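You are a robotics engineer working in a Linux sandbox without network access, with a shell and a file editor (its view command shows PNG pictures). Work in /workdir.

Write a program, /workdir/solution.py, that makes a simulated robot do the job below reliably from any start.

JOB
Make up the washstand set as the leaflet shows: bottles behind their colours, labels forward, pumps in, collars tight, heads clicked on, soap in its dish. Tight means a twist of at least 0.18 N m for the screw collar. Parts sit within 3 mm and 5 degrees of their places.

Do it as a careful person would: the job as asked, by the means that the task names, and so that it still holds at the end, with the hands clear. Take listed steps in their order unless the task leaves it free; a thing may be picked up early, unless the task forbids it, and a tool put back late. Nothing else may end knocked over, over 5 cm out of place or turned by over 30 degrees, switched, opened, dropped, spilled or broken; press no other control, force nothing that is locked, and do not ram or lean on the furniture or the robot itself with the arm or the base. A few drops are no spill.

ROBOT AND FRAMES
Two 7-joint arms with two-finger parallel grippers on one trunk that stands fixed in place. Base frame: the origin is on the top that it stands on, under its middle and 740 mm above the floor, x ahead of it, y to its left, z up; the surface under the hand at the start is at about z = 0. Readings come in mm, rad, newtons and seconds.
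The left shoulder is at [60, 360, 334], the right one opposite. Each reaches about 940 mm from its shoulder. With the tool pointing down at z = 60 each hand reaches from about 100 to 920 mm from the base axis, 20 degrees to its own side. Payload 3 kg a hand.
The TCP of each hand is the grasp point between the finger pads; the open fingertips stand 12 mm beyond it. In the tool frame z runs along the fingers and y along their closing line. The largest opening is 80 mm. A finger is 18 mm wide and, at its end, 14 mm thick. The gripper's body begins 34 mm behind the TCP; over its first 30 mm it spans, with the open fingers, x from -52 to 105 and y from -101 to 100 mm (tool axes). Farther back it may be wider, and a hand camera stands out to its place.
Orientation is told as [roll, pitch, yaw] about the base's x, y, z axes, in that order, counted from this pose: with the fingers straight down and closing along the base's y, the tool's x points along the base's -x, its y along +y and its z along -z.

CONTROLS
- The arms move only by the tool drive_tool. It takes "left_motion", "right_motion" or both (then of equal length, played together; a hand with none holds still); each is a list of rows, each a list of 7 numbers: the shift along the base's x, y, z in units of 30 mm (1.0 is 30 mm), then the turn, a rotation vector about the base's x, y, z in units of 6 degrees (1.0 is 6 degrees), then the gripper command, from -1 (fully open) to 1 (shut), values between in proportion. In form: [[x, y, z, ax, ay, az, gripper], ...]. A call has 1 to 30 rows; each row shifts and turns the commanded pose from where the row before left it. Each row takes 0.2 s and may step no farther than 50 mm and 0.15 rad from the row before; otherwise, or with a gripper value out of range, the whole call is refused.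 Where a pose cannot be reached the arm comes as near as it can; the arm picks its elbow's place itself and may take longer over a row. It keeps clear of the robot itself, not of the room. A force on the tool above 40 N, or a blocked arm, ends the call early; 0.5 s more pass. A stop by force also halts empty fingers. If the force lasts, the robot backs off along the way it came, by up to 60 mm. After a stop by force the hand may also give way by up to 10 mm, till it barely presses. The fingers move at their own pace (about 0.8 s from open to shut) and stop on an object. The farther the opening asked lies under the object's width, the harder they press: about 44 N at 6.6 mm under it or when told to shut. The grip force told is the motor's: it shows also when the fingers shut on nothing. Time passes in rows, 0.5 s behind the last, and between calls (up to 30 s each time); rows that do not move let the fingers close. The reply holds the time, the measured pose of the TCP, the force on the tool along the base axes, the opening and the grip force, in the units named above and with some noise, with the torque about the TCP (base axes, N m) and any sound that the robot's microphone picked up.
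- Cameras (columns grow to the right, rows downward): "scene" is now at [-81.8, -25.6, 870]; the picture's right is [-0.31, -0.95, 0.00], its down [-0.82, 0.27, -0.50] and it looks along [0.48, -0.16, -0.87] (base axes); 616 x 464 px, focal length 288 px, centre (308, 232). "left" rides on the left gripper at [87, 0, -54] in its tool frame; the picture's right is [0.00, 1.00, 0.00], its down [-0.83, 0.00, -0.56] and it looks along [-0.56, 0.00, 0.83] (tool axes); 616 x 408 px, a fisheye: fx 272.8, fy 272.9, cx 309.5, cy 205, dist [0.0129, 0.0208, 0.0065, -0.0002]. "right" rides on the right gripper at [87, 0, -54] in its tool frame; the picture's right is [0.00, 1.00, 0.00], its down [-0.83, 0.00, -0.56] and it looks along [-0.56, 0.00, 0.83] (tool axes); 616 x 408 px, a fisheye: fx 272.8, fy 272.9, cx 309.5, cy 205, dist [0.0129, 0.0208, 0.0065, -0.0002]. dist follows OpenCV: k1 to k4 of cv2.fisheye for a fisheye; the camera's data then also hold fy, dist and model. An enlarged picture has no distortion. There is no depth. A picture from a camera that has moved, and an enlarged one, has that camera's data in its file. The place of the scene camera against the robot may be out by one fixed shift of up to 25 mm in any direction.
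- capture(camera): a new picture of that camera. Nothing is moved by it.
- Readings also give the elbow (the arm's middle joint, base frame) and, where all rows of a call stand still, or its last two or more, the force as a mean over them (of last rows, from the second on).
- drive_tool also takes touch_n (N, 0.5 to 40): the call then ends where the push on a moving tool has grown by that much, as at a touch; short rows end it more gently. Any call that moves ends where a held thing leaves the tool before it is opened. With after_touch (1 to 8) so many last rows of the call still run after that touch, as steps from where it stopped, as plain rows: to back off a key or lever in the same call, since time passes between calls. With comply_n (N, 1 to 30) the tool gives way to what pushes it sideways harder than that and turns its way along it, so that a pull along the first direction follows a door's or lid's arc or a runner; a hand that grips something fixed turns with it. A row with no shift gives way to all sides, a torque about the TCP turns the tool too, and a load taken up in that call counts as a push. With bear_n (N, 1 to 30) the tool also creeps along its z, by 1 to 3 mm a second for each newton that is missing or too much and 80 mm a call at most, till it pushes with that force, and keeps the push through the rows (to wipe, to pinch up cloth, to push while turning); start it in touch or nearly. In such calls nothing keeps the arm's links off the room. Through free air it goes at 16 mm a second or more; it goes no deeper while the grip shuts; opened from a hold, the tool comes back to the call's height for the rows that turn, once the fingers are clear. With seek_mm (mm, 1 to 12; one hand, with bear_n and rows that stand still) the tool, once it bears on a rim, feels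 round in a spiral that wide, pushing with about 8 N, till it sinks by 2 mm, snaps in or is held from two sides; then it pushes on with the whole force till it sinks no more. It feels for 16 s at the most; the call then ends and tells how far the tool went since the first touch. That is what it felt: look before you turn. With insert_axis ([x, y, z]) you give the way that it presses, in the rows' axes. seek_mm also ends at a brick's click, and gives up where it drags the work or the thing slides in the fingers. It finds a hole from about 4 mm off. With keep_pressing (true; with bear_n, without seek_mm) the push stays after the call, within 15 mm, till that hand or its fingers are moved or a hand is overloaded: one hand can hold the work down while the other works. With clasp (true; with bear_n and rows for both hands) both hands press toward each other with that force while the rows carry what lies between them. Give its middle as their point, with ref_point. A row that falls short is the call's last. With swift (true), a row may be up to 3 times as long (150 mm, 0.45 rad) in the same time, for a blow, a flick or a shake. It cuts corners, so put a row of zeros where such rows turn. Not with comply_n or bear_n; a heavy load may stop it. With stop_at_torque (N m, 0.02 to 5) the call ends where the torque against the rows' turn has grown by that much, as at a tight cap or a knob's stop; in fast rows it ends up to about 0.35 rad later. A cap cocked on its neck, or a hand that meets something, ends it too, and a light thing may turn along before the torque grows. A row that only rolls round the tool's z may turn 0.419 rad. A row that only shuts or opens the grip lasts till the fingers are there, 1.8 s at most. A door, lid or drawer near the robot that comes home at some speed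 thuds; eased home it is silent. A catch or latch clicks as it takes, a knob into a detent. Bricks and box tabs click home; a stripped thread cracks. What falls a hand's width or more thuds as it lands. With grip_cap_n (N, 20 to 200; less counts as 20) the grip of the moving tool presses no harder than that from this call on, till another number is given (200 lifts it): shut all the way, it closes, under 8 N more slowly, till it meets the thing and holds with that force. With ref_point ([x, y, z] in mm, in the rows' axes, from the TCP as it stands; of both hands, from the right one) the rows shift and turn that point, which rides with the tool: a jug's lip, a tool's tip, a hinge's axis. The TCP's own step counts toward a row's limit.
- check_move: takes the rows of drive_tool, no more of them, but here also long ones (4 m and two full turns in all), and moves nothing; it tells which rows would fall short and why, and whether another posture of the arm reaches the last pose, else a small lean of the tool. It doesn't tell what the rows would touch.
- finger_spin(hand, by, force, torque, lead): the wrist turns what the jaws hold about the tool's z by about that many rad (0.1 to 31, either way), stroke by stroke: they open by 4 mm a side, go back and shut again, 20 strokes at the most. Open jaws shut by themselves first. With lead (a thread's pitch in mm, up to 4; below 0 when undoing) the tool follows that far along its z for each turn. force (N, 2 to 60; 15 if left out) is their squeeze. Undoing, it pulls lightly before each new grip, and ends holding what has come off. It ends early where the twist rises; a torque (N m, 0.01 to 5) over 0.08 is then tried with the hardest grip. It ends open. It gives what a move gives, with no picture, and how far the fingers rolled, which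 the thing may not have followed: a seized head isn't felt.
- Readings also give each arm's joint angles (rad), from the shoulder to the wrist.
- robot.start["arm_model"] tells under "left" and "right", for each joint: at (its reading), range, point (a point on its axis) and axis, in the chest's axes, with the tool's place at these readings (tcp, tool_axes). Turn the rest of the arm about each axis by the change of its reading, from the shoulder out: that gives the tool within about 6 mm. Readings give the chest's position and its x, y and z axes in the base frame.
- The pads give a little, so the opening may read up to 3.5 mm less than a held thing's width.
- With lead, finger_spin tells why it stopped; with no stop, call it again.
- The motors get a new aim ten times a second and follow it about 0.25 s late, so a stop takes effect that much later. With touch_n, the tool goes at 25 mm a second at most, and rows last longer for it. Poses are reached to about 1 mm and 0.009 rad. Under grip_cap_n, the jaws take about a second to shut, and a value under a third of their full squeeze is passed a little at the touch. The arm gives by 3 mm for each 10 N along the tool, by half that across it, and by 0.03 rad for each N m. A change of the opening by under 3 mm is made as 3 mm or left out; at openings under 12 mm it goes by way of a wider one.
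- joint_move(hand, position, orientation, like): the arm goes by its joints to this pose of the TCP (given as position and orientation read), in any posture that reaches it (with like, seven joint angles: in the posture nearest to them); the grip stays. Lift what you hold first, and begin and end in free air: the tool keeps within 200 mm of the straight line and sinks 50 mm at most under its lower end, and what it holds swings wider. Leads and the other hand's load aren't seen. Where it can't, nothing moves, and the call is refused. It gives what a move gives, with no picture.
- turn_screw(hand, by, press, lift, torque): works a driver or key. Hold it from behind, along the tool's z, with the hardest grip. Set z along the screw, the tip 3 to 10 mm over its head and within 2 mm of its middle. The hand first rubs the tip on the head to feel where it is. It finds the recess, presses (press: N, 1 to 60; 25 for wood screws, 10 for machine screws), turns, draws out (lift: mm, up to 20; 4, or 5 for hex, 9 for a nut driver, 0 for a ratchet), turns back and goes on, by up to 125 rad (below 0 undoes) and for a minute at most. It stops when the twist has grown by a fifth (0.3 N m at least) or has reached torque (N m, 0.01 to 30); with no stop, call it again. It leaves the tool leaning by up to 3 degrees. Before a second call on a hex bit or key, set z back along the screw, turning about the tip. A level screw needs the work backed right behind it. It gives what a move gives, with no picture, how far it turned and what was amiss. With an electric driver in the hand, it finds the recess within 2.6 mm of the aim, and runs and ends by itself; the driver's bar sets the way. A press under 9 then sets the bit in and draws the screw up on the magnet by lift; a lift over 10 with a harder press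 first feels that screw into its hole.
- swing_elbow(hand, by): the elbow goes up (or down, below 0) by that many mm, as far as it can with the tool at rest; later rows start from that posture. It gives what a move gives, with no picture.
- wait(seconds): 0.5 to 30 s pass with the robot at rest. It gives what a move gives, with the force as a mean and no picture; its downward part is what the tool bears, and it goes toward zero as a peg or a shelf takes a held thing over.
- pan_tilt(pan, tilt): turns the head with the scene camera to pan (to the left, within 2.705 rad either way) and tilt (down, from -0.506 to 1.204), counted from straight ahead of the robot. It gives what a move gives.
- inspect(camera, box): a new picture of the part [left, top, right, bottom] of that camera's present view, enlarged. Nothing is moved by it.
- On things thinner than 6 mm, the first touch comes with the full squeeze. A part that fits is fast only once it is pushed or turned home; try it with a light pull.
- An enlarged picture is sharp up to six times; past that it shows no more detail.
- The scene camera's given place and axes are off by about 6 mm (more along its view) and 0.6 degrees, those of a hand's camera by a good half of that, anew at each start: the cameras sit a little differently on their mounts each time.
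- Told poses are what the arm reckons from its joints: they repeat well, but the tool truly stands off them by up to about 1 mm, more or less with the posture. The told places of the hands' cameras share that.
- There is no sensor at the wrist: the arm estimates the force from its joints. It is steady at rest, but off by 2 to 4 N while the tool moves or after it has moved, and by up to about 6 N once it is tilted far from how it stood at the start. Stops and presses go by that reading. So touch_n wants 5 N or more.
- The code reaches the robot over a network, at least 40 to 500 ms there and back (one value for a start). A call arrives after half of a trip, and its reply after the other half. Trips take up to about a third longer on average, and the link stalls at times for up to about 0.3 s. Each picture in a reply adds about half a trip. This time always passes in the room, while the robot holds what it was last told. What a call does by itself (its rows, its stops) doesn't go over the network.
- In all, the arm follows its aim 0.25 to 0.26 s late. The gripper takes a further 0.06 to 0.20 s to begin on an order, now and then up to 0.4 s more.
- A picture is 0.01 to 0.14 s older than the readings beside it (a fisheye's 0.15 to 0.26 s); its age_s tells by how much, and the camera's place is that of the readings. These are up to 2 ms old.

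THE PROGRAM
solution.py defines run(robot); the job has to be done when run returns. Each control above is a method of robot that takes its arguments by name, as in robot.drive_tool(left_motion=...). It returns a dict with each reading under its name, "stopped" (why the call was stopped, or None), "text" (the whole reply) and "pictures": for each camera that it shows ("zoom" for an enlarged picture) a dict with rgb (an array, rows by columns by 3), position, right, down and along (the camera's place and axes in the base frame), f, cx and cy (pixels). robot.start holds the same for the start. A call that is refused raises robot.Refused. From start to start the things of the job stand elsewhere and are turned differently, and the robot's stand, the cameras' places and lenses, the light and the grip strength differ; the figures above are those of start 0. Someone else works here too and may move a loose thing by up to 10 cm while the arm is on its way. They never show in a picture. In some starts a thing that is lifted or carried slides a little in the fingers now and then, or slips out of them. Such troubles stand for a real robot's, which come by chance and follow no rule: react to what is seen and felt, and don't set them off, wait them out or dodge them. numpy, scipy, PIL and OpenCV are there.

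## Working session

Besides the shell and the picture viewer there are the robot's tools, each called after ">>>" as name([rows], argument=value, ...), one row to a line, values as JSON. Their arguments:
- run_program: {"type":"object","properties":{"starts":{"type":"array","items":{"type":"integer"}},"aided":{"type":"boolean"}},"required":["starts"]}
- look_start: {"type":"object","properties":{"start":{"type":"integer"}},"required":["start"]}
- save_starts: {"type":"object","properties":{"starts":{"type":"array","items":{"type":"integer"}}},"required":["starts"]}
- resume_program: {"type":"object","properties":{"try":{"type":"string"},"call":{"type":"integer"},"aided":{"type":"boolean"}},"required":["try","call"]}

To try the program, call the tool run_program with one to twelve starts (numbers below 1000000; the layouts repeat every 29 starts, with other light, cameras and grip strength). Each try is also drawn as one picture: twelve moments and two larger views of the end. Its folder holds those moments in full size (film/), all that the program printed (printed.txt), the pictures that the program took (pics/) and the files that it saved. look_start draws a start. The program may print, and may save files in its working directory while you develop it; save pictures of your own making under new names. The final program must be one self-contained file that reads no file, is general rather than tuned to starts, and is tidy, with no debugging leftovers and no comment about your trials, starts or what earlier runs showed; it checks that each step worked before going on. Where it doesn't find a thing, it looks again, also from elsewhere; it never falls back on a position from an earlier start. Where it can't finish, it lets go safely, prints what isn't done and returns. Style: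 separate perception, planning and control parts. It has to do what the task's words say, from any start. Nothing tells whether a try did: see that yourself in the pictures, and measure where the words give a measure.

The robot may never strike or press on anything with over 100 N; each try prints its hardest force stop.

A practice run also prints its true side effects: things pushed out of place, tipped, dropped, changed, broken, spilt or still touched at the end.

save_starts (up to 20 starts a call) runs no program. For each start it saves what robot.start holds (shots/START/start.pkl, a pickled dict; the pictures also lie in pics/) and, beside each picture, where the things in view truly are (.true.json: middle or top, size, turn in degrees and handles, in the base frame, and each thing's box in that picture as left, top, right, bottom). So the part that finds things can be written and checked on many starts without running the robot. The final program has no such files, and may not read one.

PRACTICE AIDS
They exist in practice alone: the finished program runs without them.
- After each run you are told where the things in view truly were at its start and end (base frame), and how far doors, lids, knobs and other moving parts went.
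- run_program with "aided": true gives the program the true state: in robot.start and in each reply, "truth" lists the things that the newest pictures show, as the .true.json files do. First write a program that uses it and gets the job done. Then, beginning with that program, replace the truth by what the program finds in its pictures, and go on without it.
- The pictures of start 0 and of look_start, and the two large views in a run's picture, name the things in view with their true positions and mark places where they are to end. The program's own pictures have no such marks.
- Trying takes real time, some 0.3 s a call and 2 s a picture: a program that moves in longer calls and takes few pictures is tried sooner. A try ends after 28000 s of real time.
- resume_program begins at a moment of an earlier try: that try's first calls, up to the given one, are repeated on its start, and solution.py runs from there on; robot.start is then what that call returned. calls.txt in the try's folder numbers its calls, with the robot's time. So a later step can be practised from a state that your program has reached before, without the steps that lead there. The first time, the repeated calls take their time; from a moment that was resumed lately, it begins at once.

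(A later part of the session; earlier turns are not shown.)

```bash
cd /workdir; ls; wc -l src/*; cat src/p6_job.py
```

```text
dev
mont.py
pics
runs
shots
solution.py
src
src_v1
src_v2
src_v3
start0
tmp
   193 src/p1_shapes.py
   162 src/p1b_models.py
   285 src/p2_see.py
   291 src/p3_find.py
   592 src/p4_plan.py
   220 src/p5_control.py
   690 src/p6_job.py
  2433 total


# ======================================================================================
# The job
# ======================================================================================

TRIES = 4                    # of one step, before all is looked over anew
MISHAPS = 16                 # so often the work is taken up again


class Scout:
    """Moves the camera about and finds the things."""

    def __init__(self, robot):
        self.calibration = Calibration()
        self.arm = Arm(robot, self.calibration)
        self.scene = Scene()
        self.scene.add('left hand', PARKED_HAND, park_left_arm(robot))
        self.caddy = self.colours = None
        self.held = self.grasp = None        # the part in the fingers, and the tool's pose in that part's frame
        self.sweeps = 0
        self.trail = []                      # the postures by which the arm came to where it is

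    @property
    def load(self):
        return self.held and (self.grasp, self.held.shape.boxes)

    def route_to(self, goal):
        """A route to a posture. If none starts from here, the empty hand first goes back the way it came."""
        arm, obstacles = self.arm, Obstacles(self.scene, self.held)
        try:
            return plan_route(obstacles, arm.joints, goal, arm.width, self.load)
        except NoWay:
            if self.held or not self.trail or abs(self.trail[-1] - arm.joints).max() > 0.1:
                raise
        return self.trail[:0:-1] + plan_route(obstacles, self.trail[0], goal, arm.width)

    def travel(self, tool, opening=None):
        """Takes the hand to a pose, round or over what is in the way, and sets empty fingers to an opening."""
        arm = self.arm
        joints, strain = postures(tool[None])
        if opening is not None and opening < arm.opening:
            arm.grip(opening)
        try:
            if np.isinf(strain[0]):
                raise NoWay('a pose is out of reach')
            route = self.route_to(joints[0])
            arm.follow(route)
            self.trail = route
        except Trouble:
            self.scene.barred.append(tool)
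            raise
        if opening is not None and opening > arm.opening:
            arm.grip(opening)

    def look_at(self, points, margin, **wishes):
        for _ in range(2):
            with suppress(NoWay):
                self.travel(plan_view(self.scene, self.arm.joints, points, **wishes), 80)
                return self.arm.zoom(points, margin)
        raise NoWay('the arm gets to no place to look from')

    def sweep(self):
        """Wide pictures of the whole table, each time from other places."""
        pictures, tools = [], survey_poses(self.sweeps)
        self.sweeps += 1
        for tool in np.array(tools)[np.isfinite(Obstacles(self.scene).costs(np.array(tools), 80, least=15))]:
            with suppress(Trouble):
                self.travel(tool, 80)
                pictures.append(self.arm.capture())
        if len(pictures) < 3:
            raise Trouble('the table cannot be looked over')
        return pictures

    def survey(self):
        """Looks over the table, forgets what is no longer in its place and searches for what is missing."""
        scene, first = self.scene, self.colours is None
        wide = self.sweep()
        if first:
            self.find_fixtures(wide)
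        else:
            self.follow_caddy(wide)
            scene.things = [thing for thing in scene.things
                            if not thing.kind or thing.seated or is_there(wide, thing)]
        if scene.missing(INSERTS, 'pale'):
            with suppress(Trouble):
                self.find_pumps()
        for kinds in ([BOTTLES], [SOAPS], [COLLARS, HEADS], [INSERTS]):
            for colour in kinds[0].colours:
                self.find_parts(wide, colour, kinds)
        if scene.bare is None:
            scene.bare = find_bare_table(wide, [thing for thing in scene.things if thing.kind or thing.colour])
        dbg_scene(self)

    def find_fixtures(self, wide):
        """Finds the leaflet, the caddy and the stand, calibrates the camera and reads the caddy's colours."""
        scene = self.scene
        self.calibration.wood = wood_tints(wide)
        scene.things = [thing for thing in scene.things if not thing.colour]
        found = []
        for name, shape, find in (('leaflet', LEAFLET, find_leaflet), ('caddy', CADDY, find_caddy),
                                  ('stand', STAND, find_stand)):
            score, pose = find(wide, scene.screens())
            dbg(name, round(score, 2))
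            if score < 0.5:
                raise Trouble(f'the {name} was not found')
            found.append(scene.add(name, shape, pose, 'pale'))
        leaflet, self.caddy, scene.stand = found
        wall = scene.add('wall', WALL, leaflet.pose, 'pale')
        close = self.measure_caddy(wide, mount_slack=(4, 4, 4, 0.008, 0.008, 0.008))
        leaflet.pose = wall.pose = fit_pose(wide, LEAFLET, 'pale', leaflet.pose, ON_TABLE,
                                            scene.screens(leaflet, wall), COARSE[2:] + FINE[:2]).pose
        self.colours = mark_colours(close, self.caddy)

    def measure_caddy(self, wide, mount_slack=None):
        """Looks at the caddy from all sides and fits its pose, with the camera's mount if that is given slack."""
        caddy, close = self.caddy, []
        for side in (170, 80, -10, -100):
            with suppress(Trouble):
                close.append(self.look_at(caddy.corners, 0, distance=250, leans=(0, 12),
                                          heading=azimuth_of(caddy.middle) + side * DEG))
        fit = fit_pose(close + wide, CADDY, 'pale', caddy.pose, (30, 30, 0.3, 0.002, 0.002, 0.3),
                       self.scene.screens(caddy), COARSE[1:] + FINE, mount_slack=mount_slack)
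        dbg('calibrated', fit.sharp, self.calibration.mount[:3, 3], rotation_vector(self.calibration.mount[:3, :3]) / DEG)
        if fit.sharp < 0.6 or len(close) < 2:
            raise Trouble('the caddy is not where it seemed to be')
        self.shift_caddy(flat_pose(*fit.pose[:2, 3], 0, yaw_of(fit.pose)))
        return close

    def shift_caddy(self, pose):
        """Notes a new pose for the caddy and for all that sits in it."""
        move = pose @ inverse(self.caddy.pose)
        for thing in self.scene.things:
            if thing.seated or thing is self.caddy:
                thing.pose = move @ thing.pose

    def follow_caddy(self, wide):
        """Makes sure that the caddy is still in its place, or else finds it again."""
        caddy, scene = self.caddy, self.scene
        fit = fit_pose(wide, CADDY, 'pale', caddy.pose, ON_TABLE, scene.screens(caddy), COARSE[2:] + FINE[:2])
        dbg('caddy again', round(fit.sharp, 2), round(distances(fit.pose, caddy.pose), 1))
        if fit.sharp < 0.5:
            score, pose = find_caddy(wide, scene.screens(caddy, *(thing for thing in scene.things if thing.kind)))
            if score < 0.3:
                raise Trouble('the caddy was not found')
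            self.shift_caddy(pose)
        if fit.sharp < 0.5 or distances(fit.pose, caddy.pose) > 7:
            self.measure_caddy(wide)

    def find_pumps(self):
        """Fits the pumps in their stand, and the stand to them."""
        scene, holes = self.scene, self.scene.holes()
        picture = self.look_at(np.array([hole[:3, 3] + 15 * UP for hole in holes]), 35, lowest=220)
        scene.things = scene.others(*(pump for pump in scene.loose(INSERTS) if pump.upright))
        fits = [fit_pose([picture], INSERT, 'pale', hole, resting_slack(INSERTS, hole, 0.3), scene.screens())
                for hole in holes]
        dbg('pumps', [round(float(fit.score), 2) for fit in fits])
        pumps = [scene.add_part(INSERTS, 'pale', fit.pose) for fit in fits if fit.score > SURE]
        if len(pumps) == 3:
            row = np.array([pump.pose[:2, 3] for pump in pumps])
            scene.stand.pose = flat_pose(*row.mean(0), 0, np.arctan2(*(row[2] - row[0])[::-1]))

    def find_parts(self, wide, colour, kinds):
        """Examines the spots of a colour in the wide pictures, till all parts of these kinds are found."""
        scene = self.scene

        def missing():
            return sum(max(0, scene.missing(kind, colour)) for kind in kinds)
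        for height, radius in kinds[0].spots:
            spots = find_spots(wide, colour, height, radius, scene.fixed()) if missing() else []
            for spot in [spot for spot in spots if not scene.part_at(spot)][:missing() + min(2 + self.sweeps, 7)]:
                if missing() and not scene.part_at(spot):
                    with suppress(Trouble):
                        self.examine(spot, radius, colour, kinds)

    def examine(self, spot, radius, colour, kinds):
        """Looks closely at a spot and notes the missing part that is there. A fallen one is seen from two sides."""
        scene, height = self.scene, spot[2]
        points, margin = spot + box_corners(box(radius, radius, height)), 70 if INSERTS in kinds else 35
        pictures = [self.look_at(points, margin)]
        spot = next((point for point in find_spots(pictures, colour, height, radius, scene.things)
                     if np.linalg.norm(point - spot) < 1.5 * radius), spot)
        kind, fit = identify(pictures, kinds, colour, spot, level_at(spot, self.caddy), scene.screens())
        if fit.certain and tilt_of(fit.pose) > 20 * DEG:
            with suppress(Trouble):
                pictures.append(self.look_at(points, margin, heading=heading_of(self.arm.tool) + np.pi / 2))
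                kind, fit = identify(pictures, kinds, colour, spot, level_at(spot, self.caddy), scene.screens())
        dbg('spot', colour, 0, spot, kind and kind.name, round(fit.score, 2), round(fit.sharp, 2), round(fit.seen, 2), kind and round(tilt_of(fit.pose) / DEG), kind and vs_truth(Thing(f'{colour} bottle' if kind is BOTTLES else kind.name, kind.shape, fit.pose, colour, kind), fit.pose))
        if fit.certain and scene.missing(kind, colour) > 0:
            part = scene.add_part(kind, colour, fit.pose)
            if kind is BOTTLES:
                self.find_label(part, pictures)

    def look_at_sides(self, bottles, sides):
        patches = [side_patch(bottle, side) for bottle in bottles for side in sides]
        points = np.vstack([points[::5] for points, _ in patches])
        normals = np.repeat([normal for _, normal in patches], len(points) // len(patches), 0)
        return self.look_at(points, 60, distance=240, leans=(-25, -12, 0, 50), normals=normals)

    def find_label(self, bottle, pictures):
        """Looks round a standing bottle till its label is found, and makes that side the front of its frame."""
        bottle.front_known = False
        with suppress(Trouble):
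            while bottle.upright:
                signs = label_signs(pictures, bottle, self.scene.screens(bottle))
                side = label_side(signs)
                dbg('label', signs, side)
                if side is not None:
                    bottle.pose, bottle.front_known = bottle.pose @ flat_pose(0, 0, 0, side * np.pi / 2), True
                if side is not None or len(pictures) > TRIES:
                    return
                open_sides = np.flatnonzero(~(signs < 0.25))
                pictures.append(self.look_at_sides([bottle], open_sides if len(open_sides) else range(4)))


@dataclass
class Seat:
    """Where a part goes: a place in the frame of its host, met from above."""
    host: Thing
    position: np.ndarray
    facing: Thing                # the thing that gives the direction
    rise: float                  # the part hangs clear this far above its goal
    catch: float                 # a part that stops higher than this above the goal has missed it
    marks: np.ndarray            # points of the host that the camera needs to see
    hosts: list                  # the things that the fingers work close to
    sources: list                # the things that may hold the part beforehand
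    slant: float = 0.0           # the way up from the goal leans to the front by this much

    def goal(self):
        return flat_pose(*place(self.host.pose, self.position), yaw_of(self.facing.pose))

    def way(self):
        return UP - self.slant * self.facing.pose[:3, 1]

    def over(self, grasp):
        """The tool's pose when the part hangs clear of its goal."""
        return shifted(self.goal() @ grasp, self.rise * self.way())

    def landmarks(self):
        return place(self.host.pose, self.marks)

    def refit(self, picture, scene):
        """Fits the host anew. If it stands out too little for that, it follows a thing that it is joined to."""
        for least, thing in [(0.5, self.host)] + [(0, thing) for thing in self.hosts[::-1] or [self.host]]:
            slack = (3, 3, 0.3, 0.003, 0.003, 1e-4 if thing.kind in (INSERTS, COLLARS) else 0.02)
            fit = fit_pose([picture], thing.shape, thing.colour, thing.pose, slack, scene.screens(thing),
                           COARSE[3:] + FINE)
            dbg('host', thing.name, 'score', round(fit.score, 2), 'sharp', round(fit.sharp, 2), 'seen', round(fit.seen, 2), 'moved', (fit.pose - thing.pose)[:3, 3], vs_truth(thing, fit.pose))
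            if fit.sharp > 0.6 and fit.score > least:
                self.host.pose = shifted(self.host.pose, (fit.pose - thing.pose)[:3, 3] * (1, 1, 0))
                thing.pose = fit.pose
                return
        raise Trouble(f'the {self.host.name} is not where it was')


class Worker(Scout):
    """Takes parts up and puts them down."""

    def forget(self, *parts):
        self.scene.things = self.scene.others(*parts)

    def reach_for(self, planner):
        """Takes the hand to above the grasp of the cheapest plan that the arm finds a way to. Tells that plan."""
        for _ in range(TRIES):
            plan = min(planner(), key=lambda plan: plan.cost, default=None)
            if plan is None:
                break
            dbg('==', plan.part.name, 'cost', round(plan.cost, 1), 'lean', round(180 - tilt_of(plan.pick) / DEG), 't', self.arm.reading['t'], '' if plan.direct else 'DETOUR', 'CRAMPED' * plan.cramped)
            with suppress(NoWay):
                if plan.cramped:
                    self.confirm(plan.part, self.look_at(plan.part.corners, 15))
                self.travel(raised(plan.part.pose @ plan.pick, plan.hover), min(80, plan.width + PICK_PLAY))
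                return plan
        raise Trouble('a part cannot be gripped where it is')

    def confirm(self, part, picture):
        """Fits a loose part anew. It has to be about where it was; if it isn't seen, it is forgotten."""
        fit, before = fit_resting(picture, part, self.scene.screens(part)), copy.copy(part)
< truncated lines 300-415 >
....bring(raised(goal @ self.grasp, lift))
            self.see_load()
            if distances(raised(goal @ self.grasp, lift), arm.tool) < 15:
                break
        arm.settle(raised(goal @ self.grasp, lift))
        dbg('aside', part.name, goal[:3, 3], round(tilt_of(goal) / DEG))
        self.grope(lift, 12)
        self.let_go()
        part.pose = goal
        if tilt_of(goal) > DEG:
            self.forget(part)
            height, radius = part.kind.spots[0]
            self.examine(np.r_[place(goal, part.shape.bulk)[:2], height], radius, part.colour, [part.kind])

    def free_hand(self):
        """After a mishap, gets the hand empty and clear of the work."""
        arm = self.arm
        if self.held and arm.width > 3:
            with suppress(Trouble):
                arm.glide(raised(arm.aim, np.clip(270 - arm.aim[2, 3], 0, self.held.kind.lift)), step=8)
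            for _ in range(2):
                with suppress(Trouble):
                    if self.held and arm.width > 3:
                        self.put_aside()
        part = self.held
        with suppress(Trouble):
            if part and arm.width > 3:
                arm.feel(raised(arm.aim, -arm.aim[2, 3]), step=5)
        with suppress(Trouble):
            if arm.opening == 0 or arm.aim[2, 3] < 200:
                self.let_go()
        self.forget(part)


# mm beside and above its goal, and degrees; collars and heads are set straight when they are fastened
SEATED_WITHIN = {BOTTLES: (4, 4, 3.5), INSERTS: (4, 3.5, 15), COLLARS: (7, 10, 20), HEADS: (4, 10, 15),
                 SOAPS: (2.8, 3, 4)}


class Washstand(Worker):
    """Makes up the set, step by step."""

    def __init__(self, robot):
        super().__init__(robot)
        self.stacks = {pocket: [] for pocket in (0, 1, 2, 'dish')}      # the seated parts, from the lowest up

    def seat_for(self, kind, pocket):
        caddy, stack = self.caddy, self.stacks[pocket]
        if kind is SOAPS:
            rim = rectangle(*DISH[:2], 35, 24, LEDGE_TOP)[:, 0]
            return Seat(caddy, DISH, caddy, HOVER, 3, rim, [], [], slant=0.22)
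        if kind is BOTTLES:
            middle = np.array((POCKET_X[pocket], POCKET_Y, POCKET_FLOOR))
            return Seat(caddy, middle, caddy, HOVER, 4, rectangle(*middle[:2], 40, 40, BLOCK_TOP)[:, 0], [], [])
        if kind is INSERTS:
            shoulders = rectangle(0, 0, 24, 24, 88)[:, 0]
            return Seat(stack[0], NECK_TOP * UP, caddy, 120, 3.5, shoulders, stack[:1], [self.scene.stand])
        stem = np.vstack([ring(4, z, 4) for z in (16, 25, 34)])
        if kind is COLLARS:
            return Seat(stack[1], (COLLAR_LOOSE - NECK_TOP) * UP, caddy, 52, 10, stem, stack[:2], [])
        return Seat(stack[1], (HEAD_HOME - NECK_TOP) * UP, caddy, 28, 10, np.vstack([stem, ring(13, 5, 4)]), stack[:3], [])

    def fetch(self, kind, colour, seat):
        """Takes up the part that goes most easily to the seat. One that can't go there well is first put aside."""
        def plans():
            direct = [plan for part in parts if part.upright and part.front_known
                      for plan in plan_transfers(scene, part, seat)]
            if any(plan.cost < DETOUR + 6 for plan in direct):
                return direct
            return direct + [plan for part in parts if not (direct and (kind is INSERTS or part in detoured))
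                             for plan in plan_rescue(scene, part, seat.hosts + seat.sources)]
        scene, detoured = self.scene, []
        for _ in range(TRIES + 2):
            parts = scene.loose(kind, colour)
            if not parts:
                raise Trouble(f'no {colour} {kind.name} was found')
            if not parts[0].front_known:
                self.find_label(parts[0], [])
            try:
                plan = self.reach_for(plans)
            except Trouble:
                self.forget(*parts)
                raise
            self.take(plan)
            if plan.direct:
                return
            self.put_aside(seat)
            detoured.append(plan.part)
        raise Trouble(f'the {kind.name} cannot be brought to its place')

    def look_into(self, seat, kind, colour):
        """The part that has been left or has fallen in a seat on a bottle, if there is one."""
        points = place(seat.goal(), box_corners(box(25, 25, (0, 30))))
        picture = self.look_at(points, 15, distance=170, lowest=230)
        fits = [fit_pose([picture], kind.shape, colour, raised(seat.goal(), height) @ flat_pose(0, 0, 0, angle * DEG),
                         (3, 3, 3, 0.1, 0.1, 0.3 if kind.look_alike else 1e-4), self.scene.screens(), COARSE[2:] + FINE)
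                for height in (0, 6) for angle in range(0, kind.look_alike or 1, 30)]
        best = max(fits, key=lambda fit: fit.score)
        dbg('in seat', kind.name, round(best.score, 2), round(best.sharp, 2), (best.pose - seat.goal())[:3, 3])
        return self.scene.add_part(kind, colour, best.pose) if best.certain else None

    def install(self, kind, pocket):
        """Sees that a part of this kind gets to its place, and checks that it is there."""
        seat, colour = self.seat_for(kind, pocket), self.colours[pocket] if kind is BOTTLES else kind.colours[0]
        part = seat.hosts and self.scene.missing(kind, colour) > 0 and self.look_into(seat, kind, colour)
        if not part:
            self.fetch(kind, colour, seat)
            part = self.set_in(seat)
        if not part.fast:
            self.check_seat(part, seat, self.view_of(part))
        part.seated = True
        self.stacks[pocket].append(part)
        if part.fast:
            self.measure(self.view_of(part), part, seat.goal())

    def set_in(self, seat):
        """Sets the load in its seat, pushes a head home and lets go. Tells the part."""
        arm, kind = self.arm, self.held.kind
        part, snaps = self.held, arm.snaps
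        for _ in range(2):
            self.aim_load(seat)
            height = self.grope(seat.rise, seat.catch, seat.way())
            if height < seat.catch:
                break
            arm.glide(shifted(arm.aim, (seat.rise - height) * seat.way()), step=10)
        else:
            raise Trouble(f'the {part.name} does not go into its place')
        if kind is HEADS and arm.snaps == snaps:
            push_home(arm)
        self.let_go(seat.way())
        part.fast = kind is HEADS and arm.snaps > snaps
        part.pose = raised(seat.goal(), 4 * (kind is HEADS and not part.fast))
        return part

    def check_seat(self, part, seat, picture):
        """Makes sure that a part sits squarely in its place."""
        if part.kind is SOAPS:
            seat.refit(picture, self.scene)
        aside, above, *angles = self.measure(picture, part, seat.goal())
        if (np.array((aside, above, max(np.abs(angles)) / DEG)) > SEATED_WITHIN[part.kind]).any():
            raise Trouble(f'the {part.name} does not sit well in its place')

    def view_of(self, part):
        """An enlarged picture of a part in the set, from where the hand is."""
        corners = part.corners
        corners[:, 2] = np.maximum(corners[:, 2], part.pose[2, 3])
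        return self.arm.zoom(corners, 15)

    def measure(self, picture, part, goal):
        """Fits a part in its place. Tells how far it is beside and above its goal, its tilt and its turn."""
        height, tilt = (0.5, 0.02) if part.fast else (3, 0.05)
        slack = (3, 3, height, tilt, tilt, 0.2 if part.kind.look_alike else 1e-4)
        fit = fit_pose([picture], part.shape, part.colour, part.pose, slack, self.scene.screens(part), COARSE[2:] + FINE)
        shift, spin = (fit.pose - goal)[:3, 3], wrap(yaw_of(fit.pose) - yaw_of(goal)) * bool(part.kind.look_alike)
        dbg('check', part.name, 'score', round(fit.score, 2), 'sharp', round(fit.sharp, 2), 'seen', round(fit.seen, 2), 'shift', shift, 'tilt', round(tilt_of(fit.pose) / DEG, 1), 'spin', round(spin / DEG, 1), vs_truth(part, fit.pose))
        if fit.score < LIKELY or fit.sharp < 0.55:
            if not part.seated:
                self.forget(part)
            raise Trouble(f'the {part.name} is not seen in its place')
        part.pose = fit.pose
        return np.linalg.norm(shift[:2]), shift[2], tilt_of(fit.pose), spin

    def check_labels(self):
        """Looks at the bottles' fronts, where the arm can. A bottle that shows no label there counts as loose."""
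        bottles = [self.stacks[pocket][0] for pocket in range(3)]
        try:
            picture = self.look_at_sides(bottles, [0])
        except Trouble:
            return
        for pocket, bottle in enumerate(bottles):
            sign = label_signs([picture], bottle, self.scene.screens(bottle))[0]
            dbg('front', bottle.name, sign)
            if sign < 0.25:
                bottle.seated = bottle.front_known = False
                self.stacks[pocket].clear()
                raise Trouble(f'the label of the {bottle.name} is not in front')

    def tighten(self, pocket):
        """Screws a collar down till it is tight and seen to be low; one that binds early is first eased back."""
        arm, stack = self.arm, self.stacks[pocket]
        collar, lowest = stack[2], POCKET_FLOOR + COLLAR_TIGHT
        grasp, angle = plan_strokes(self.scene, stack, collar)
        dbg('strokes of', round(angle / DEG), 'lean', round(np.degrees(np.arctan2(grasp[2, 0], -grasp[2, 2]))))
        for attempt in range(TRIES):
            tight = flat_pose(*stack[1].pose[:2, 3], lowest)
            height = np.clip(collar.pose[2, 3] - lowest, 0, COLLAR_LOOSE - COLLAR_TIGHT)
            self.travel(raised(tight @ grasp, height + HOVER), 46)
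            self.descend(raised(tight @ grasp, height), collar)
            twisted, whole_way = screw_down(arm, tight, grasp, angle, height, ease=attempt > 0)
            arm.glide(raised(arm.aim, HOVER), step=10)
            collar.pose = raised(tight, 1.5)
            _, above, tilt, _ = self.measure(self.view_of(collar), collar, tight)
            if twisted and above < (2.6 if whole_way else 1.2) and tilt < 6 * DEG:
                collar.fast = True
                stack[1].pose = flat_pose(*collar.middle[:2], POCKET_FLOOR + NECK_TOP)
                return
        raise Trouble('the collar does not get tight')

    def click(self, pocket):
        """Grips a head on its pump again, turns its spout to the front and pushes it home if it isn't yet."""
        arm, stack = self.arm, self.stacks[pocket]
        head, snaps = stack[3], arm.snaps
        start, goal = (flat_pose(*head.pose[:3, 3], yaw_of(thing.pose)) for thing in (head, self.caddy))
        grasp, width = plan_regrip(self.scene, stack, start, goal)
        self.travel(raised(start @ grasp, HOVER), min(80, width + PICK_PLAY))
        self.descend(start @ grasp, head)
        arm.grip(0, grip_cap_n=HEADS.squeeze)
        if arm.width < 12:
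            raise Gone('the grip missed the head')
        angles = np.linspace(0, wrap(yaw_of(goal) - yaw_of(start)), 8)[1:]
        arm.trace([spun(start @ grasp, start[:3, 3], angle) for angle in angles])
        if not head.fast:
            push_home(arm)
        self.let_go()
        head.fast |= arm.snaps > snaps
        goal[2, 3] = POCKET_FLOOR + HEAD_HOME
        head.pose = raised(goal, 4 * (not head.fast))
        head.fast |= self.measure(self.view_of(head), head, goal)[1] < 1
        if not self.is_done(head):
            raise Trouble('the spout does not point to the front' if head.fast else 'the head does not click on')

    def is_done(self, part):
        """Whether a part in the set needs no more work."""
        if part.kind is HEADS and abs(wrap(yaw_of(part.pose) - yaw_of(self.caddy.pose))) > 3 * DEG:
            return False
        return part.fast or part.kind not in (COLLARS, HEADS)

    def review(self):
        """Looks once more at the heads and the soap. A soap that is amiss counts as loose."""
        for pocket, stack in self.stacks.items():
            part = stack[-1]
            picture = self.look_at(part.corners, 25, distance=170, lowest=230)
            if pocket == 'dish':
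                stack.pop().seated = False
                self.check_seat(part, self.seat_for(SOAPS, pocket), picture)
                part.seated = True
                stack.append(part)
            else:
                self.measure(picture, part, part.pose)
                if not self.is_done(part):
                    raise Trouble('a spout does not point to the front')

    def work(self):
        """Does, in the leaflet's order, all steps that are not done yet."""
        pockets = sorted(range(3), key=lambda k: radius_of(place(self.caddy.pose, (POCKET_X[k], POCKET_Y, 0))))
        if not any(self.stacks.values()):
            for part in hemmed_in(self.scene, self.caddy):
                if plan_rescue(self.scene, part, []):
                    self.take(self.reach_for(lambda: plan_rescue(self.scene, part, [])))
                    self.put_aside()
        for level, (kind, fasten) in enumerate(((BOTTLES, None), (INSERTS, None), (COLLARS, self.tighten),
                                                (HEADS, self.click))):
            if kind is INSERTS and not any(stack[1:] for stack in self.stacks.values()):
                self.check_labels()
            for pocket in pockets:
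                stack = self.stacks[pocket]
                if len(stack) == level:
                    self.install(kind, pocket)
                try:
                    if not self.is_done(stack[level]):
                        fasten(pocket)
                except Gone:
                    self.forget(stack.pop())
                    raise
        if not self.stacks['dish']:
            self.install(SOAPS, 'dish')
        self.review()

    def undone(self):
        """The steps that are still open, in words."""
        steps = []
        for pocket in range(3):
            stack, name = self.stacks[pocket], self.colours[pocket] if self.colours else f'no. {pocket + 1}'
            for level, kind in enumerate((BOTTLES, INSERTS, COLLARS, HEADS)):
                if level >= len(stack) or not self.is_done(stack[level]):
                    steps.append(f'{kind.name} ({name})')
        return steps + ['soap'] * (not self.stacks['dish'])

    def make_up(self):
        with suppress(Trouble):
            self.arm.glide(raised(self.arm.tool, max(0, 380 - self.arm.tool[2, 3])))
        for _ in range(MISHAPS):
            try:
                self.survey()
                self.work()
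                print('The washstand set is made up.')
                return
            except Trouble as trouble:
                print(f'Mishap: {trouble}.')
                dbg('TROUBLE', trouble)
                self.scene.barred.append(self.arm.aim)
                self.free_hand()
        print('Not done:', ', '.join(self.undone()) or 'the last look over the set')


def run(robot):
    Washstand(robot).make_up()
```

```bash
cd /workdir; sed -n 296,418p src/p6_job.py
```

```text
    def take(self, plan):
        """Looks at a part from above its grasp, grips it and lifts it. A fallen part is gripped gently, low down."""
        arm, part = self.arm, plan.part
        self.confirm(part, arm.zoom(part.corners, 15))
        tool = part.pose @ plan.pick
        arm.settle(raised(tool, plan.hover))
        self.descend(raised(arm.aim, -plan.hover), part)
        if table_gaps(tool[None], finger_boxes(arm.width))[0] < 2 and arm.feel(raised(arm.aim, -4), step=1.5):
            arm.glide(raised(arm.aim, 0.8))
        arm.grip(0, grip_cap_n=part.kind.squeeze if part.upright else min(part.kind.squeeze, 26))
        dbg('width', arm.width, plan.width, arm.reading['right_grip_force'])
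        if not -4 < arm.width - plan.width < 2.5:
            self.forget(part)
            raise Trouble(f'the grip missed the {part.name}')
        self.held, self.grasp = part, plan.put
        lifted = raised(arm.aim, plan.lift)
        arm.trace([raised(arm.aim, min(16, plan.lift))], step=4)
        arm.glide(lifted, step=12)

    def see_load(self, also=(), least=LIKELY):
        """Sees how the load sits in the fingers. Tells the picture, which shows some more points too, or None."""
        arm, part = self.arm, self.held
        if arm.width < 3:
            raise Trouble(f'the {part.name} has left the fingers')
        part.pose = arm.tool @ inverse(self.grasp)
        picture = arm.zoom(np.vstack([part.corners, *also]), 8)
        fit = fit_held(picture, part, self.grasp, self.scene.screens(part))
        dbg('held', part.name, 'score', round(fit.score, 2), 'sharp', round(fit.sharp, 2), 'seen', round(fit.seen, 2), 'slip', (inverse(part.pose) @ fit.pose)[:3, 3], round(angle_between(fit.pose, part.pose) / DEG, 1), vs_truth(part, fit.pose))
        if fit.score < least:
            return None
        part.pose, self.grasp = fit.pose, inverse(fit.pose) @ arm.tool
        return picture

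    def bring(self, tool):
        """Takes the loaded hand to a pose; straight there if that is near."""
        if distances(self.arm.tool, tool) > 90:
            self.travel(tool)
        else:
            self.arm.glide(tool, step=12)

    def aim_load(self, seat):
        """Sees how the load sits in the fingers and where its seat is, till it hangs right above that.

        If the load stands out too little from what is behind it, the hand turns for another look.
        """
        arm, scene, poor = self.arm, self.scene, []
        for _ in range(TRIES + 1):
            over, obstacles = seat.over(self.grasp), Obstacles(scene, self.held, seat.hosts, seat.way())
            self.bring(peep_pose(obstacles, over, arm.width, self.load, seat.landmarks(), poor))
            picture = self.see_load(seat.landmarks(), SURE if len(poor) < 3 else LIKELY)
            if not picture:
                poor.append(arm.aim)
                continue
            seat.refit(picture, scene)
            if np.isinf(obstacles.costs((seat.goal() @ self.grasp)[None], arm.width, (0, seat.rise), -1.5)[0]):
                raise Trouble(f'the {self.held.name} sits badly in the fingers')
            if distances(seat.over(self.grasp), over) < 10:
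                arm.settle(seat.over(self.grasp))
                return
        raise Trouble(f'the {self.held.name} is not seen at rest in the fingers')

    def lower(self, rise, way=UP):
        """Lowers the load from so far above its goal till it touches. Tells how far above the goal it then is."""
        arm = self.arm
        bottom = shifted(arm.aim, -(rise + 4) * way)
        if not (rise > 40 and arm.feel(shifted(bottom, 30 * way), step=5)):
            arm.feel(bottom, step=2.5)
        return arm.tool[2, 3] - bottom[2, 3] - 4

    def grope(self, rise, catch, way=UP):
        """Lowers the load into a hole. If it stops above catch, it is lifted and tried a little aside, all round."""
        arm = self.arm
        height = self.lower(rise, way)
        over, rise = raised(arm.aim, 4), height + 4
        for angle in heading_of(over) + np.array((0, 180, 60, 240, 120, 300)) * DEG:
            dbg('touch at', round(height, 1))
            if height < catch:
                break
            arm.trace([raised(arm.aim, 4), shifted(over, 1.7 * turn(2, angle)[:, 0])], step=4)
            height = self.lower(rise)
        return height

    def let_go(self, way=UP):
        """Opens the fingers a little and draws them off upward."""
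        arm = self.arm
        if self.held:
            self.held.pose = arm.tool @ inverse(self.grasp)
        self.held = self.grasp = None
        if arm.opening == 0:
            arm.grip(min(80, arm.width + PUT_PLAY + 1))
        arm.glide(shifted(arm.aim, HOVER * way), step=10)

    def put_aside(self, seat=None):
        """Puts the load down in the open, or a pump into the stand. If it may have rolled over, it is found anew."""
        arm, part, lift = self.arm, self.held, self.held.kind.lift
        for _ in range(TRIES):
            goal = plan_aside(self.scene, part, self.grasp, arm.width, seat)
            self.bring(raised(goal @ self.grasp, lift))
            self.see_load()
            if distances(raised(goal @ self.grasp, lift), arm.tool) < 15:
                break
        arm.settle(raised(goal @ self.grasp, lift))
        dbg('aside', part.name, goal[:3, 3], round(tilt_of(goal) / DEG))
        self.grope(lift, 12)
        self.let_go()
        part.pose = goal
        if tilt_of(goal) > DEG:
            self.forget(part)
            height, radius = part.kind.spots[0]
            self.examine(np.r_[place(goal, part.shape.bulk)[:2], height], radius, part.colour, [part.kind])

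    def free_hand(self):
        """After a mishap, gets the hand empty and clear of the work."""
        arm = self.arm
        if self.held and arm.width > 3:
            with suppress(Trouble):
                arm.glide(raised(arm.aim, np.clip(270 - arm.aim[2, 3], 0, self.held.kind.lift)), step=8)
            for _ in range(2):
                with suppress(Trouble):
                    if self.held and arm.width > 3:
                        self.put_aside()
        part = self.held
```

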